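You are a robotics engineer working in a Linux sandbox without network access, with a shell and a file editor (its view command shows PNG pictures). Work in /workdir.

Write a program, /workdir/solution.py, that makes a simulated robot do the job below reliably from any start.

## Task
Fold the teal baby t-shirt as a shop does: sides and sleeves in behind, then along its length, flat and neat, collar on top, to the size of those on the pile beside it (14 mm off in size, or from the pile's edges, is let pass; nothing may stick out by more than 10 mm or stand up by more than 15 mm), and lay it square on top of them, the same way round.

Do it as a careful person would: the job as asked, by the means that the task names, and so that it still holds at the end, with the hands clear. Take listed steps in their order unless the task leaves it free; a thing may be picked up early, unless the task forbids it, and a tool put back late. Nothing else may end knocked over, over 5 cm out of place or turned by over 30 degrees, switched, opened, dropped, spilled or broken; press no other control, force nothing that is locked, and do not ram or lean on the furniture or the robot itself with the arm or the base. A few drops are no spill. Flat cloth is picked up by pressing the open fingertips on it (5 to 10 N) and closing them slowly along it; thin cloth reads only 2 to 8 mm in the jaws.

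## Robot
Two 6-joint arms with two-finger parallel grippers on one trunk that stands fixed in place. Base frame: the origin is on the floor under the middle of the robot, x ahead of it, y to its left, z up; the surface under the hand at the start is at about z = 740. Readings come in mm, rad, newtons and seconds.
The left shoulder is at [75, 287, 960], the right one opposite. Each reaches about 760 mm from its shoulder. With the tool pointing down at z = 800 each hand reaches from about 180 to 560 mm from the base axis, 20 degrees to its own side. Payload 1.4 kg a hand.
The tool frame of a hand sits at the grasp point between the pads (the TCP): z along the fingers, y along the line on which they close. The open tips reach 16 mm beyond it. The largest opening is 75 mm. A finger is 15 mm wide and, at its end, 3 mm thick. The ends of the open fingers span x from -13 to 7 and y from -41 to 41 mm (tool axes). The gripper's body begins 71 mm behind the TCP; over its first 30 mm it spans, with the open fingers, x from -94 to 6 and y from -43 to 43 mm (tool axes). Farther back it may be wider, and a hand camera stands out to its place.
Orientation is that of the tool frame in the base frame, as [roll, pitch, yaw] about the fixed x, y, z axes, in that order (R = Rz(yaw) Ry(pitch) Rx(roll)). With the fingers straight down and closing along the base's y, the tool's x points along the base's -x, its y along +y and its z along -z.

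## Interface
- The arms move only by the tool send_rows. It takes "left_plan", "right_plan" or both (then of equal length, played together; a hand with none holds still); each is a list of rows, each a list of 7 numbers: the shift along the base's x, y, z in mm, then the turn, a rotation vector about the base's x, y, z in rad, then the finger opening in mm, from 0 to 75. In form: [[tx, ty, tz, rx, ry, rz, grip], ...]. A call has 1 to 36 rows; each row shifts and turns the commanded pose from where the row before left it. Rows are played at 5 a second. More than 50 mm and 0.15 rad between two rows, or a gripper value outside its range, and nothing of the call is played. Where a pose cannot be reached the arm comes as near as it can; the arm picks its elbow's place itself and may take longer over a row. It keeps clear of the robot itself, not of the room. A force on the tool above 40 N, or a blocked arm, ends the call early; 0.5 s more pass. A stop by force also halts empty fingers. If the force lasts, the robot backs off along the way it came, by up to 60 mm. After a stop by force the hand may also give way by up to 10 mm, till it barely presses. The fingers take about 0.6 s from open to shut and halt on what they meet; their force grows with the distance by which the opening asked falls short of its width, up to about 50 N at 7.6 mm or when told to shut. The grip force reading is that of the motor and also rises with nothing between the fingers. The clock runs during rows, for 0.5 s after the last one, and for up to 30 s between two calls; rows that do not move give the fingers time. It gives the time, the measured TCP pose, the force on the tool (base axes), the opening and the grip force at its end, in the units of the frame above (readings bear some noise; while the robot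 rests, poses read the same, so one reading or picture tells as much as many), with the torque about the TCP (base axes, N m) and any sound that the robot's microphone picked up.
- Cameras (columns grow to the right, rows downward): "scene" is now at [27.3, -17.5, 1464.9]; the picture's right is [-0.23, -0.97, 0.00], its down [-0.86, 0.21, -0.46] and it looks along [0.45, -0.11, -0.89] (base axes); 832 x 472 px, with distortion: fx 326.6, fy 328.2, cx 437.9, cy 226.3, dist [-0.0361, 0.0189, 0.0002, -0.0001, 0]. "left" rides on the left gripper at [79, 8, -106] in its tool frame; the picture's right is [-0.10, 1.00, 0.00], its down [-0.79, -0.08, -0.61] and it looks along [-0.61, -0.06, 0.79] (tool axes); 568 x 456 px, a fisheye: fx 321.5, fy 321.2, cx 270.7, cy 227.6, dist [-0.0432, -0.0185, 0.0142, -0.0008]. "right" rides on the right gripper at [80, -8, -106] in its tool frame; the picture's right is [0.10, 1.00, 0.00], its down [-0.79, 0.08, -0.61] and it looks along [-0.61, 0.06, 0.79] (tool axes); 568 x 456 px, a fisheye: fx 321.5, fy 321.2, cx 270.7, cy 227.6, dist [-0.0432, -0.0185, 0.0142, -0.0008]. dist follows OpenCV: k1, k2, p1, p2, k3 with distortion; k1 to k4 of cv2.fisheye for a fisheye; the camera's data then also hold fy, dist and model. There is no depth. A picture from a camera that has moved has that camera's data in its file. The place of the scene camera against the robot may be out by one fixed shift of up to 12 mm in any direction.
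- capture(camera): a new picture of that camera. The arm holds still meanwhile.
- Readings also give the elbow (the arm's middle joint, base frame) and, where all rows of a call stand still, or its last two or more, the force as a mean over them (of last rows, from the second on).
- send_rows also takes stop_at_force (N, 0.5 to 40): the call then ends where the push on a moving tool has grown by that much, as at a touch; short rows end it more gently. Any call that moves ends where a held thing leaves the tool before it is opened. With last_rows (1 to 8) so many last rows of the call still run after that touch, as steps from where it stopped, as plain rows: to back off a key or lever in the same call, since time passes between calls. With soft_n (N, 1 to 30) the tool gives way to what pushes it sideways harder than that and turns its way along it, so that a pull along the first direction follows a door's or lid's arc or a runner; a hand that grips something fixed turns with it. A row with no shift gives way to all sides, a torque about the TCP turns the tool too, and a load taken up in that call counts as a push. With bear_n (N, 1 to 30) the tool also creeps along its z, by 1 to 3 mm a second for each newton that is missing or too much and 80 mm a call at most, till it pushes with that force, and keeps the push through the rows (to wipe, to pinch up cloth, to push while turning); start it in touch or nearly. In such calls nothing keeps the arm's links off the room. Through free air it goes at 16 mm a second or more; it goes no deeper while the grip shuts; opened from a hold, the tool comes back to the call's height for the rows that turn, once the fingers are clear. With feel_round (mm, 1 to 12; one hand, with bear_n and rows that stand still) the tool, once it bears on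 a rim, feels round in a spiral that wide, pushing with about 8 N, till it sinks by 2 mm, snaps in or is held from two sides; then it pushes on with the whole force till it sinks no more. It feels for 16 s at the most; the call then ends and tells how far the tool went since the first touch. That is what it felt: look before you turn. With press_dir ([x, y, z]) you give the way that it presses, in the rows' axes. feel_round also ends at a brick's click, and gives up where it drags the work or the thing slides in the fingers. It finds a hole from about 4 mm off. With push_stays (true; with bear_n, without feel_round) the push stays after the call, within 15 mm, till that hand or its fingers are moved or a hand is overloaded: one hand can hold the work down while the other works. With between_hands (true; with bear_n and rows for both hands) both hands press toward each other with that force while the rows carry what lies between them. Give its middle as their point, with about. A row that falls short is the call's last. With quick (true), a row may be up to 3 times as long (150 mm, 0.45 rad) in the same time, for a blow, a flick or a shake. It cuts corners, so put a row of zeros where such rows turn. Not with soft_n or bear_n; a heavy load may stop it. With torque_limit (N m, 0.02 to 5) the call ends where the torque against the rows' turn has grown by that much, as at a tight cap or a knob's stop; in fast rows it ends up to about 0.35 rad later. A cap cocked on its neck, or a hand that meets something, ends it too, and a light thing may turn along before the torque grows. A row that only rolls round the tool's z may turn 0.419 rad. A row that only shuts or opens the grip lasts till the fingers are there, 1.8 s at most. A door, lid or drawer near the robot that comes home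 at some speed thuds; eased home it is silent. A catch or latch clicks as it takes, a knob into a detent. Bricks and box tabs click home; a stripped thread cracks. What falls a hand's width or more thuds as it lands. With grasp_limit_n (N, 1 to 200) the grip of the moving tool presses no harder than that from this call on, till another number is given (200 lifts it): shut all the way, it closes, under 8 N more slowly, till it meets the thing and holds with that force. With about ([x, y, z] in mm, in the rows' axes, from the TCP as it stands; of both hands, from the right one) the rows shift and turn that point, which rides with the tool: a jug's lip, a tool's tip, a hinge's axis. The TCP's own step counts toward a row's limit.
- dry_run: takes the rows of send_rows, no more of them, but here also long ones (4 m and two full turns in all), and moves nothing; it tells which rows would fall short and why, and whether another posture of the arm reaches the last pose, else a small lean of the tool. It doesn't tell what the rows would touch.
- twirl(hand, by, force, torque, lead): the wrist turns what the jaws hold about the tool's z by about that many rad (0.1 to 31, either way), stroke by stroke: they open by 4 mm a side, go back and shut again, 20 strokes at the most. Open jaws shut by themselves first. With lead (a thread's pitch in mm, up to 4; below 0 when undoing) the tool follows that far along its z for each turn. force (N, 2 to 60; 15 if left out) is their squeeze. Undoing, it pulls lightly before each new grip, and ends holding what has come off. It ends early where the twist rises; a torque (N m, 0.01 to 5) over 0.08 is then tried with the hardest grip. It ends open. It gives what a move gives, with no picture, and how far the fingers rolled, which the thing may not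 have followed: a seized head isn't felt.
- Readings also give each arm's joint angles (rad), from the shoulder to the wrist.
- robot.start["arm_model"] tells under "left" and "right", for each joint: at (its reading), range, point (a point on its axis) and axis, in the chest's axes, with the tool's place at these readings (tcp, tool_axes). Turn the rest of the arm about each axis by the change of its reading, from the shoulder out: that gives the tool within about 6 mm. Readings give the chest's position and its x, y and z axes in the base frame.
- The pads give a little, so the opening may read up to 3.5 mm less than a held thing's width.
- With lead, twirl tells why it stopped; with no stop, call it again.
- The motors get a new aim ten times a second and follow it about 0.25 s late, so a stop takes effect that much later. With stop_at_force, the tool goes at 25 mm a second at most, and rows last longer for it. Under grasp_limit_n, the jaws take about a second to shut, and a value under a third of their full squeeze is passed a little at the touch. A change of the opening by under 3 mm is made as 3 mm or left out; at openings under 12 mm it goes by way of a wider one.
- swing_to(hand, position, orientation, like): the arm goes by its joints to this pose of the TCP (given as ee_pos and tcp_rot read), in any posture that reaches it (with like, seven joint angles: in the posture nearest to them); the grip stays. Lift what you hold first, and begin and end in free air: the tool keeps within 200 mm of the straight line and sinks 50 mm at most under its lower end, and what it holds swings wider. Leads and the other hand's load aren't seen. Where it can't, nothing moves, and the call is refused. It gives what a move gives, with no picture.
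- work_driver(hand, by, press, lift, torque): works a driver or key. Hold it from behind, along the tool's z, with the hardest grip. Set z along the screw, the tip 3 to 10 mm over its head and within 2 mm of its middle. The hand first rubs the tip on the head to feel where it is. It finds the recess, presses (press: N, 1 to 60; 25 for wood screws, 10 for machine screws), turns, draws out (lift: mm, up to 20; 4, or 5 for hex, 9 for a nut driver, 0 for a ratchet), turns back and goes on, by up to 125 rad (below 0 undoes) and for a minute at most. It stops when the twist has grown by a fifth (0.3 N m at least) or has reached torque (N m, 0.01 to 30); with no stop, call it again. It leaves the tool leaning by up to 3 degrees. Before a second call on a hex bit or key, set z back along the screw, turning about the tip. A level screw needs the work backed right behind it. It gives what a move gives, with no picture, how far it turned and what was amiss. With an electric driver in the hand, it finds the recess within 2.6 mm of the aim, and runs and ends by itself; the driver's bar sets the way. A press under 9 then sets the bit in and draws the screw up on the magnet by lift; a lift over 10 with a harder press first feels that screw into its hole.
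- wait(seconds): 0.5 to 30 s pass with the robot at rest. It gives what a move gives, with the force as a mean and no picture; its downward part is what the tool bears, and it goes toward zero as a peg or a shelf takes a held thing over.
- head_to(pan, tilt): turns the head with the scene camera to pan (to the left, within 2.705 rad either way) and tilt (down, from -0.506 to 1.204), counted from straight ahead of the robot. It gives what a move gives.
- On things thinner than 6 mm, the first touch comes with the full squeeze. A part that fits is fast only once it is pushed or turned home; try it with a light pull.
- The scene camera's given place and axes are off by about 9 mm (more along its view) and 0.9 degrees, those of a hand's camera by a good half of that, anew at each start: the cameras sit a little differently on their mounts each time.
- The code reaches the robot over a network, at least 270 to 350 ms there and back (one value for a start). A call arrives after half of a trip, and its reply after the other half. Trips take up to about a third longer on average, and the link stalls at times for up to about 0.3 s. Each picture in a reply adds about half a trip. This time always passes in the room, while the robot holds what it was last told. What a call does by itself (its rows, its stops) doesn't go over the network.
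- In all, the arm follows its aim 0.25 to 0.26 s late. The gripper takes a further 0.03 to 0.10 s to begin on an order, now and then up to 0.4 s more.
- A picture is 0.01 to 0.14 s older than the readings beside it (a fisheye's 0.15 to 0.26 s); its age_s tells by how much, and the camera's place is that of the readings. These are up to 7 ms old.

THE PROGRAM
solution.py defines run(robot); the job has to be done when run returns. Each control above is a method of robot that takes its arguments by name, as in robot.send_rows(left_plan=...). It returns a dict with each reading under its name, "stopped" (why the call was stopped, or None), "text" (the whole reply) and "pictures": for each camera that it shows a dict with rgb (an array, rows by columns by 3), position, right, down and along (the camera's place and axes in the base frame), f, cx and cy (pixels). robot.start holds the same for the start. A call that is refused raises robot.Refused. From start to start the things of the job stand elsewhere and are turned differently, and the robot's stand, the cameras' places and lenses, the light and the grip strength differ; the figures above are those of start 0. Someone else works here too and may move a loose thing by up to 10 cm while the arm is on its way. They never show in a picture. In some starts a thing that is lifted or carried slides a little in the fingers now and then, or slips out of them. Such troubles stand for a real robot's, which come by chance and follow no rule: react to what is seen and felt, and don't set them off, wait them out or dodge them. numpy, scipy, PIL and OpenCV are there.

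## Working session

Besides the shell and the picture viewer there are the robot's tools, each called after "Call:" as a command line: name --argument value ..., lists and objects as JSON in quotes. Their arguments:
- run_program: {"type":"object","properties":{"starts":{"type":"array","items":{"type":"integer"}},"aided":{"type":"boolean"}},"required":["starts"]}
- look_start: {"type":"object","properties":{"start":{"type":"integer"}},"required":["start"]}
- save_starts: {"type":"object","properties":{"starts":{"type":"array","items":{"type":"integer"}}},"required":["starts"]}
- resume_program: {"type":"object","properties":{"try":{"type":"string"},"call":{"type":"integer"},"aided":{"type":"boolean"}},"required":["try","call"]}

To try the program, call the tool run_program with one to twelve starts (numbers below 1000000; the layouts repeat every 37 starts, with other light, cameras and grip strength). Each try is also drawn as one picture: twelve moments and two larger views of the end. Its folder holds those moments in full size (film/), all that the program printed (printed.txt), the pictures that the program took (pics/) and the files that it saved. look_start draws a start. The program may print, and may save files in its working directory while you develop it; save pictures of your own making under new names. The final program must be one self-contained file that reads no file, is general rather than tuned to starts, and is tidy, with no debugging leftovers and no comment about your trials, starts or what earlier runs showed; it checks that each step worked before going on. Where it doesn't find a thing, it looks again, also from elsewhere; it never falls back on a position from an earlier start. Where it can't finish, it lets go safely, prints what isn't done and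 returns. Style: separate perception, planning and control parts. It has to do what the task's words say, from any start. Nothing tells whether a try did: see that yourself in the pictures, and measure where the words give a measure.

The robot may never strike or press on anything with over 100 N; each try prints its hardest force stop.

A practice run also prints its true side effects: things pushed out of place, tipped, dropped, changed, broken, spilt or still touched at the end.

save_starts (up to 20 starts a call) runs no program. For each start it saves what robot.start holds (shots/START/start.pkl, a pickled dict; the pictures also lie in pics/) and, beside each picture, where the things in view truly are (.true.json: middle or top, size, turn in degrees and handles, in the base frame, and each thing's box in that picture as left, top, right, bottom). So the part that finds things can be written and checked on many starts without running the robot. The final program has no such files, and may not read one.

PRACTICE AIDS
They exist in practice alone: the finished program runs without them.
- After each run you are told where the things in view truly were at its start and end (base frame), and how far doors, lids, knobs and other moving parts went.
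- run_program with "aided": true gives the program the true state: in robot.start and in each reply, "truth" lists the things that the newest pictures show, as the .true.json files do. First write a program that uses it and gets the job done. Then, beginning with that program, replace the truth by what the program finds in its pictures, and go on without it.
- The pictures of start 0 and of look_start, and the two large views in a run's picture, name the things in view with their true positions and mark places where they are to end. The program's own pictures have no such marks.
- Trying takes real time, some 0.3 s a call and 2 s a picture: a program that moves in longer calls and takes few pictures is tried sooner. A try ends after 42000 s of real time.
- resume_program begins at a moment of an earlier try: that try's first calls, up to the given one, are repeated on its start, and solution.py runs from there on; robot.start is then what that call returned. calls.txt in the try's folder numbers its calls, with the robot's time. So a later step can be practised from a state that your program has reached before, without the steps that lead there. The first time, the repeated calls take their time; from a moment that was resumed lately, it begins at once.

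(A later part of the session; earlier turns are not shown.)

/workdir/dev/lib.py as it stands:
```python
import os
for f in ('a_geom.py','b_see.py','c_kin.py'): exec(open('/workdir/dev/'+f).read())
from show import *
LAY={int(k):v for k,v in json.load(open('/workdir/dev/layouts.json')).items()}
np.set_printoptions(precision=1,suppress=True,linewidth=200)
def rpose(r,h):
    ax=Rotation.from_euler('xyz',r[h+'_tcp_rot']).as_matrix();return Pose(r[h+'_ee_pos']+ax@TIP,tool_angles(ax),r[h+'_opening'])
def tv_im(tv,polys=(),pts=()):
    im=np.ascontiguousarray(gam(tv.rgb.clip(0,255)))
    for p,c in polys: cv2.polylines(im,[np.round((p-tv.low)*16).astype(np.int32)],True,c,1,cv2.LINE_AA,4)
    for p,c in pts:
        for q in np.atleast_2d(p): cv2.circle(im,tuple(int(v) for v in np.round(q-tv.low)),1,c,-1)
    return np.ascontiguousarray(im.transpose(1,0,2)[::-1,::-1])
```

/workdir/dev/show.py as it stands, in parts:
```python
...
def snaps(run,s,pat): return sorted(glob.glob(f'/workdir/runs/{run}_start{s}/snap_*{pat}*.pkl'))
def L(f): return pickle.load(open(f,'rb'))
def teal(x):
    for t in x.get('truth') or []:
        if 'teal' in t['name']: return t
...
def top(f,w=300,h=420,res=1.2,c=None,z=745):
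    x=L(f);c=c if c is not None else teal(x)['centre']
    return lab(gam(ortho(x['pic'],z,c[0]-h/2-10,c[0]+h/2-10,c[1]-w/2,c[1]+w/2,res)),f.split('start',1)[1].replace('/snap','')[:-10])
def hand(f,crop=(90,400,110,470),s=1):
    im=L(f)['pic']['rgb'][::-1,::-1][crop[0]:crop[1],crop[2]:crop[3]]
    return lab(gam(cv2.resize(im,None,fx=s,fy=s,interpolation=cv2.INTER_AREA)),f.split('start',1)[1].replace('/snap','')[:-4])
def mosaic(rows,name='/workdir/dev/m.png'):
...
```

Call:
run_program --starts '[0,2,3,12,24,6,23,11,1,14,30,9]' --aided true

```text
start 0: the program ran to its end; ended at 155 s after 77 calls; force stops 0; side effects: none; picture: runs/011_start0/film.png
truly, at the start (base frame, mm): teal baby t-shirt middle [453.0, -36.0, 742.0], its own corners (two of the hem, then the upper outer ends) [[268.0, -168.0, 742.0], [273.0, 101.0, 745.0], [544.0, 171.0, 743.0], [537.0, -247.0, 743.0]], the middle of its top edge [613.0, -39.0, 742.0], 100% lying open; larder left door middle [398.0, -525.0, 998.0], turned to 0.0 degrees (shut 0.0, open 98.0); folded yellow baby t-shirt middle [490.0, 307.0, 770.0], turned -97.0 degrees; folded white baby t-shirt middle [487.0, 304.0, 750.0], turned -100.0 degrees
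truly, at the end (base frame, mm): teal baby t-shirt middle [516.0, 293.0, 794.0], its own corners (two of the hem, then the upper outer ends) [[555.0, 383.0, 785.0], [528.0, 214.0, 776.0], [583.0, 218.0, 741.0], [545.0, 271.0, 786.0]], the middle of its top edge [585.0, 296.0, 765.0], 28% lying open; folded yellow baby t-shirt middle [490.0, 307.0, 770.0], turned -97.0 degrees; folded white baby t-shirt middle [487.0, 304.0, 750.0], turned -100.0 degrees; larder left door middle [398.0, -525.0, 998.0], turned to 0.0 degrees (shut 0.0, open 98.0)
truly, parts that move: larder left door turns from 0 (shut) to 98 (open) degrees: 0 at the start, 0 to 0 on the way, 0 at the end

start 2: the program ran to its end; ended at 95 s after 50 calls; force stops 2, the hardest at 51 N; side effects: baby tee is still touched; picture: runs/011_start2/film.png
truly, at the start (base frame, mm): teal baby t-shirt middle [362.0, -51.0, 742.0], its own corners (two of the hem, then the upper outer ends) [[184.0, -192.0, 742.0], [175.0, 77.0, 745.0], [442.0, 161.0, 743.0], [456.0, -257.0, 743.0]], the middle of its top edge [522.0, -45.0, 742.0], 100% lying open; folded yellow baby t-shirt middle [388.0, 292.0, 770.0], turned -68.0 degrees; folded white baby t-shirt middle [383.0, 299.0, 750.0], turned -71.0 degrees; larder left door middle [298.0, -525.0, 998.0], turned to 0.0 degrees (shut 0.0, open 98.0)
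truly, at the end (base frame, mm): teal baby t-shirt middle [414.0, -44.0, 748.0], its own corners (two of the hem, then the upper outer ends) [[277.0, -181.0, 744.0], [253.0, 68.0, 754.0], [516.0, -20.0, 760.0], [511.0, -43.0, 778.0]], the middle of its top edge [564.0, -34.0, 742.0], 60% lying open; folded white baby t-shirt middle [383.0, 299.0, 750.0], turned -71.0 degrees; folded yellow baby t-shirt middle [388.0, 292.0, 770.0], turned -68.0 degrees
truly, parts that move: larder left door turns from 0 (shut) to 98 (open) degrees: 0 at the start, 0 to 0 on the way, 0 at the end
failed Trouble('stopped')

start 3: the program ran to its end; ended at 155 s after 77 calls; force stops 0; side effects: none; picture: runs/011_start3/film.png
truly, at the start (base frame, mm): teal baby t-shirt middle [417.0, 7.0, 742.0], its own corners (two of the hem, then the upper outer ends) [[229.0, -121.0, 742.0], [240.0, 148.0, 745.0], [512.0, 212.0, 743.0], [496.0, -206.0, 743.0]], the middle of its top edge [577.0, 0.0, 742.0], 100% lying open; folded yellow baby t-shirt middle [378.0, 339.0, 770.0], turned -94.0 degrees; folded white baby t-shirt middle [374.0, 338.0, 750.0], turned -96.0 degrees; larder left door middle [348.0, -475.0, 998.0], turned to 0.0 degrees (shut 0.0, open 98.0)
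truly, at the end (base frame, mm): teal baby t-shirt middle [392.0, 330.0, 796.0], its own corners (two of the hem, then the upper outer ends) [[448.0, 406.0, 801.0], [463.0, 286.0, 779.0], [451.0, 311.0, 792.0], [422.0, 313.0, 796.0]], the middle of its top edge [474.0, 322.0, 784.0], 28% lying open; folded yellow baby t-shirt middle [378.0, 339.0, 770.0], turned -94.0 degrees; folded white baby t-shirt middle [374.0, 338.0, 750.0], turned -96.0 degrees; larder left door middle [348.0, -475.0, 998.0], turned to 0.0 degrees (shut 0.0, open 98.0)
truly, parts that move: larder left door turns from 0 (shut) to 98 (open) degrees: 0 at the start, 0 to 0 on the way, 0 at the end

start 12: the program ran to its end; ended at 173 s after 85 calls; force stops 0; side effects: none; picture: runs/011_start12/film.png
truly, at the start (base frame, mm): teal baby t-shirt middle [466.0, 46.0, 742.0], its own corners (two of the hem, then the upper outer ends) [[294.0, -102.0, 742.0], [274.0, 167.0, 745.0], [537.0, 261.0, 743.0], [569.0, -156.0, 743.0]], the middle of its top edge [626.0, 58.0, 742.0], 100% lying open; folded yellow baby t-shirt middle [349.0, 367.0, 770.0], turned -68.0 degrees; folded white baby t-shirt middle [345.0, 374.0, 750.0], turned -70.0 degrees; larder left door middle [348.0, -425.0, 998.0], turned to 0.0 degrees (shut 0.0, open 98.0)
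truly, at the end (base frame, mm): teal baby t-shirt middle [379.0, 367.0, 793.0], its own corners (two of the hem, then the upper outer ends) [[351.0, 453.0, 791.0], [456.0, 334.0, 766.0], [483.0, 398.0, 746.0], [438.0, 324.0, 797.0]], the middle of its top edge [437.0, 394.0, 759.0], 29% lying open; folded yellow baby t-shirt middle [349.0, 367.0, 770.0], turned -68.0 degrees; folded white baby t-shirt middle [345.0, 374.0, 750.0], turned -70.0 degrees; larder left door middle [348.0, -425.0, 998.0], turned to 0.0 degrees (shut 0.0, open 98.0)
truly, parts that move: larder left door turns from 0 (shut) to 98 (open) degrees: 0 at the start, 0 to 0 on the way, 0 at the end

start 24: the program ran to its end; ended at 172 s after 76 calls; force stops 0; side effects: none; picture: runs/011_start24/film.png
truly, at the start (base frame, mm): teal baby t-shirt middle [488.0, 102.0, 742.0], its own corners (two of the hem, then the upper outer ends) [[295.0, -18.0, 742.0], [317.0, 250.0, 745.0], [592.0, 303.0, 743.0], [559.0, -114.0, 743.0]], the middle of its top edge [648.0, 89.0, 742.0], 100% lying open; larder left door middle [448.0, -375.0, 998.0], turned to 0.0 degrees (shut 0.0, open 98.0); folded yellow baby t-shirt middle [457.0, 469.0, 770.0], turned -84.0 degrees; folded white baby t-shirt middle [455.0, 475.0, 750.0], turned -86.0 degrees
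truly, at the end (base frame, mm): teal baby t-shirt middle [472.0, 471.0, 795.0], its own corners (two of the hem, then the upper outer ends) [[506.0, 522.0, 784.0], [559.0, 396.0, 775.0], [533.0, 464.0, 786.0], [514.0, 468.0, 785.0]], the middle of its top edge [553.0, 500.0, 818.0], 29% lying open; folded yellow baby t-shirt middle [457.0, 469.0, 770.0], turned -84.0 degrees; folded white baby t-shirt middle [455.0, 475.0, 750.0], turned -86.0 degrees; larder left door middle [448.0, -375.0, 998.0], turned to 0.0 degrees (shut 0.0, open 98.0)
truly, parts that move: larder left door turns from 0 (shut) to 98 (open) degrees: 0 at the start, 0 to 0 on the way, 0 at the end

start 6: the program ran to its end; ended at 186 s after 84 calls; force stops 0; side effects: none; picture: runs/011_start6/film.png
truly, at the start (base frame, mm): teal baby t-shirt middle [424.0, 41.0, 742.0], its own corners (two of the hem, then the upper outer ends) [[240.0, -92.0, 742.0], [243.0, 178.0, 745.0], [514.0, 249.0, 743.0], [509.0, -169.0, 743.0]], the middle of its top edge [584.0, 39.0, 742.0], 100% lying open; folded yellow baby t-shirt middle [418.0, 396.0, 770.0], turned -58.0 degrees; folded white baby t-shirt middle [412.0, 398.0, 750.0], turned -60.0 degrees; larder left door middle [348.0, -425.0, 998.0], turned to 0.0 degrees (shut 0.0, open 98.0)
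truly, at the end (base frame, mm): teal baby t-shirt middle [428.0, 411.0, 793.0], its own corners (two of the hem, then the upper outer ends) [[415.0, 518.0, 780.0], [476.0, 360.0, 781.0], [516.0, 415.0, 746.0], [476.0, 393.0, 794.0]], the middle of its top edge [483.0, 470.0, 775.0], 31% lying open; folded yellow baby t-shirt middle [418.0, 396.0, 770.0], turned -58.0 degrees; folded white baby t-shirt middle [412.0, 398.0, 750.0], turned -60.0 degrees; larder left door middle [348.0, -425.0, 998.0], turned to 0.0 degrees (shut 0.0, open 98.0)
truly, parts that move: larder left door turns from 0 (shut) to 98 (open) degrees: 0 at the start, 0 to 0 on the way, 0 at the end

start 23: the program ran to its end; ended at 167 s after 76 calls; force stops 0; side effects: none; picture: runs/011_start23/film.png
truly, at the start (base frame, mm): teal baby t-shirt middle [533.0, 48.0, 742.0], its own corners (two of the hem, then the upper outer ends) [[340.0, -72.0, 742.0], [362.0, 197.0, 745.0], [637.0, 249.0, 743.0], [603.0, -168.0, 743.0]], the middle of its top edge [693.0, 35.0, 742.0], 100% lying open; folded yellow baby t-shirt middle [439.0, 404.0, 770.0], turned -100.0 degrees; folded white baby t-shirt middle [436.0, 400.0, 750.0], turned -102.0 degrees; larder left door middle [448.0, -425.0, 998.0], turned to 0.0 degrees (shut 0.0, open 98.0)
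truly, at the end (base frame, mm): teal baby t-shirt middle [447.0, 391.0, 796.0], its own corners (two of the hem, then the upper outer ends) [[521.0, 437.0, 787.0], [528.0, 336.0, 787.0], [487.0, 396.0, 793.0], [483.0, 356.0, 788.0]], the middle of its top edge [529.0, 374.0, 784.0], 25% lying open; folded yellow baby t-shirt middle [439.0, 404.0, 770.0], turned -100.0 degrees; folded white baby t-shirt middle [436.0, 400.0, 750.0], turned -102.0 degrees; larder left door middle [448.0, -425.0, 998.0], turned to 0.0 degrees (shut 0.0, open 98.0)
truly, parts that move: larder left door turns from 0 (shut) to 98 (open) degrees: 0 at the start, 0 to 0 on the way, 0 at the end

start 11: the program ran to its end; ended at 120 s after 64 calls; force stops 0; side effects: none; picture: runs/011_start11/film.png
truly, at the start (base frame, mm): teal baby t-shirt middle [364.0, -22.0, 742.0], its own corners (two of the hem, then the upper outer ends) [[175.0, -148.0, 742.0], [188.0, 121.0, 745.0], [461.0, 182.0, 743.0], [441.0, -235.0, 743.0]], the middle of its top edge [524.0, -30.0, 742.0], 100% lying open; folded yellow baby t-shirt middle [304.0, 364.0, 770.0], turned -104.0 degrees; folded white baby t-shirt middle [301.0, 360.0, 750.0], turned -107.0 degrees; larder left door middle [298.0, -475.0, 998.0], turned to 0.0 degrees (shut 0.0, open 98.0)
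truly, at the end (base frame, mm): teal baby t-shirt middle [430.0, -31.0, 753.0], its own corners (two of the hem, then the upper outer ends) [[433.0, -70.0, 777.0], [345.0, -83.0, 752.0], [498.0, -36.0, 753.0], [499.0, -14.0, 775.0]], the middle of its top edge [551.0, -24.0, 742.0], 42% lying open; folded yellow baby t-shirt middle [304.0, 364.0, 770.0], turned -104.0 degrees; folded white baby t-shirt middle [301.0, 360.0, 750.0], turned -107.0 degrees; larder left door middle [298.0, -475.0, 998.0], turned to 0.0 degrees (shut 0.0, open 98.0)
truly, parts that move: larder left door turns from 0 (shut) to 98 (open) degrees: 0 at the start, 0 to 0 on the way, 0 at the end
failed Trouble('stopped')

start 1: the program ran to its end; ended at 77 s after 41 calls; force stops 0; side effects: none; picture: runs/011_start1/film.png
truly, at the start (base frame, mm): teal baby t-shirt middle [377.0, 37.0, 742.0], its own corners (two of the hem, then the upper outer ends) [[196.0, -100.0, 742.0], [193.0, 169.0, 745.0], [462.0, 247.0, 743.0], [467.0, -171.0, 743.0]], the middle of its top edge [537.0, 39.0, 742.0], 100% lying open; folded yellow baby t-shirt middle [379.0, 389.0, 770.0], turned -116.0 degrees; folded white baby t-shirt middle [377.0, 391.0, 750.0], turned -118.0 degrees; larder left door middle [348.0, -425.0, 998.0], turned to 0.0 degrees (shut 0.0, open 98.0)
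truly, at the end (base frame, mm): teal baby t-shirt middle [402.0, 34.0, 749.0], its own corners (two of the hem, then the upper outer ends) [[271.0, -99.0, 742.0], [257.0, 155.0, 745.0], [501.0, 39.0, 757.0], [511.0, 39.0, 774.0]], the middle of its top edge [549.0, 34.0, 742.0], 57% lying open; folded yellow baby t-shirt middle [379.0, 389.0, 770.0], turned -116.0 degrees; folded white baby t-shirt middle [377.0, 391.0, 750.0], turned -118.0 degrees
truly, parts that move: larder left door turns from 0 (shut) to 98 (open) degrees: 0 at the start, 0 to 0 on the way, 0 at the end
failed Trouble('stopped')

start 14: the program ran to its end; ended at 75 s after 37 calls; force stops 2, the hardest at 54 N; side effects: baby tee is still touched; picture: runs/011_start14/film.png
truly, at the start (base frame, mm): teal baby t-shirt middle [460.0, -58.0, 742.0], its own corners (two of the hem, then the upper outer ends) [[295.0, -214.0, 742.0], [263.0, 54.0, 745.0], [521.0, 160.0, 743.0], [572.0, -255.0, 743.0]], the middle of its top edge [619.0, -38.0, 742.0], 100% lying open; folded yellow baby t-shirt middle [468.0, 322.0, 770.0], turned -79.0 degrees; folded white baby t-shirt middle [465.0, 330.0, 750.0], turned -81.0 degrees; larder left door middle [398.0, -525.0, 998.0], turned to 0.0 degrees (shut 0.0, open 98.0)
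truly, at the end (base frame, mm): teal baby t-shirt middle [467.0, -57.0, 749.0], its own corners (two of the hem, then the upper outer ends) [[290.0, -123.0, 746.0], [316.0, 55.0, 747.0], [559.0, -26.0, 754.0], [556.0, -28.0, 782.0]], the middle of its top edge [612.0, -29.0, 742.0], 54% lying open; folded yellow baby t-shirt middle [468.0, 322.0, 770.0], turned -79.0 degrees; folded white baby t-shirt middle [465.0, 330.0, 750.0], turned -81.0 degrees
truly, parts that move: larder left door turns from 0 (shut) to 98 (open) degrees: 0 at the start, 0 to 0 on the way, 0 at the end
failed Trouble('stopped')

start 30: the program ran to its end; ended at 172 s after 86 calls; force stops 0; side effects: none; picture: runs/011_start30/film.png
truly, at the start (base frame, mm): teal baby t-shirt middle [522.0, 39.0, 742.0], its own corners (two of the hem, then the upper outer ends) [[330.0, -82.0, 742.0], [350.0, 186.0, 745.0], [624.0, 241.0, 743.0], [594.0, -176.0, 743.0]], the middle of its top edge [682.0, 27.0, 742.0], 100% lying open; folded yellow baby t-shirt middle [549.0, 410.0, 770.0], turned -95.0 degrees; larder left door middle [448.0, -425.0, 998.0], turned to 0.0 degrees (shut 0.0, open 98.0); folded white baby t-shirt middle [546.0, 409.0, 750.0], turned -98.0 degrees
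truly, at the end (base frame, mm): teal baby t-shirt middle [585.0, 361.0, 781.0], its own corners (two of the hem, then the upper outer ends) [[485.0, 313.0, 742.0], [632.0, 323.0, 742.0], [611.0, 234.0, 749.0], [589.0, 449.0, 781.0]], the middle of its top edge [666.0, 380.0, 754.0], 38% lying open; folded yellow baby t-shirt middle [549.0, 410.0, 770.0], turned -95.0 degrees; folded white baby t-shirt middle [546.0, 409.0, 750.0], turned -98.0 degrees; larder left door middle [448.0, -425.0, 998.0], turned to 0.0 degrees (shut 0.0, open 98.0)
truly, parts that move: larder left door turns from 0 (shut) to 98 (open) degrees: 0 at the start, 0 to 0 on the way, 0 at the end

start 9: the program ran to its end; ended at 168 s after 83 calls; force stops 0; side effects: none; picture: runs/011_start9/film.png
truly, at the start (base frame, mm): teal baby t-shirt middle [362.0, 3.0, 742.0], its own corners (two of the hem, then the upper outer ends) [[191.0, -146.0, 742.0], [169.0, 122.0, 745.0], [432.0, 219.0, 743.0], [466.0, -198.0, 743.0]], the middle of its top edge [522.0, 17.0, 742.0], 100% lying open; folded yellow baby t-shirt middle [413.0, 352.0, 770.0], turned -62.0 degrees; folded white baby t-shirt middle [407.0, 356.0, 750.0], turned -64.0 degrees; larder left door middle [298.0, -475.0, 998.0], turned to -0.0 degrees (shut 0.0, open 98.0)
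truly, at the end (base frame, mm): teal baby t-shirt middle [423.0, 363.0, 797.0], its own corners (two of the hem, then the upper outer ends) [[437.0, 436.0, 782.0], [521.0, 316.0, 771.0], [460.0, 409.0, 796.0], [457.0, 389.0, 781.0]], the middle of its top edge [492.0, 401.0, 780.0], 31% lying open; folded yellow baby t-shirt middle [413.0, 352.0, 770.0], turned -62.0 degrees; folded white baby t-shirt middle [407.0, 356.0, 750.0], turned -64.0 degrees; larder left door middle [298.0, -475.0, 998.0], turned to -0.0 degrees (shut 0.0, open 98.0)
truly, parts that move: larder left door turns from 0 (shut) to 98 (open) degrees: -0 at the start, -0 to -0 on the way, -0 at the end
```

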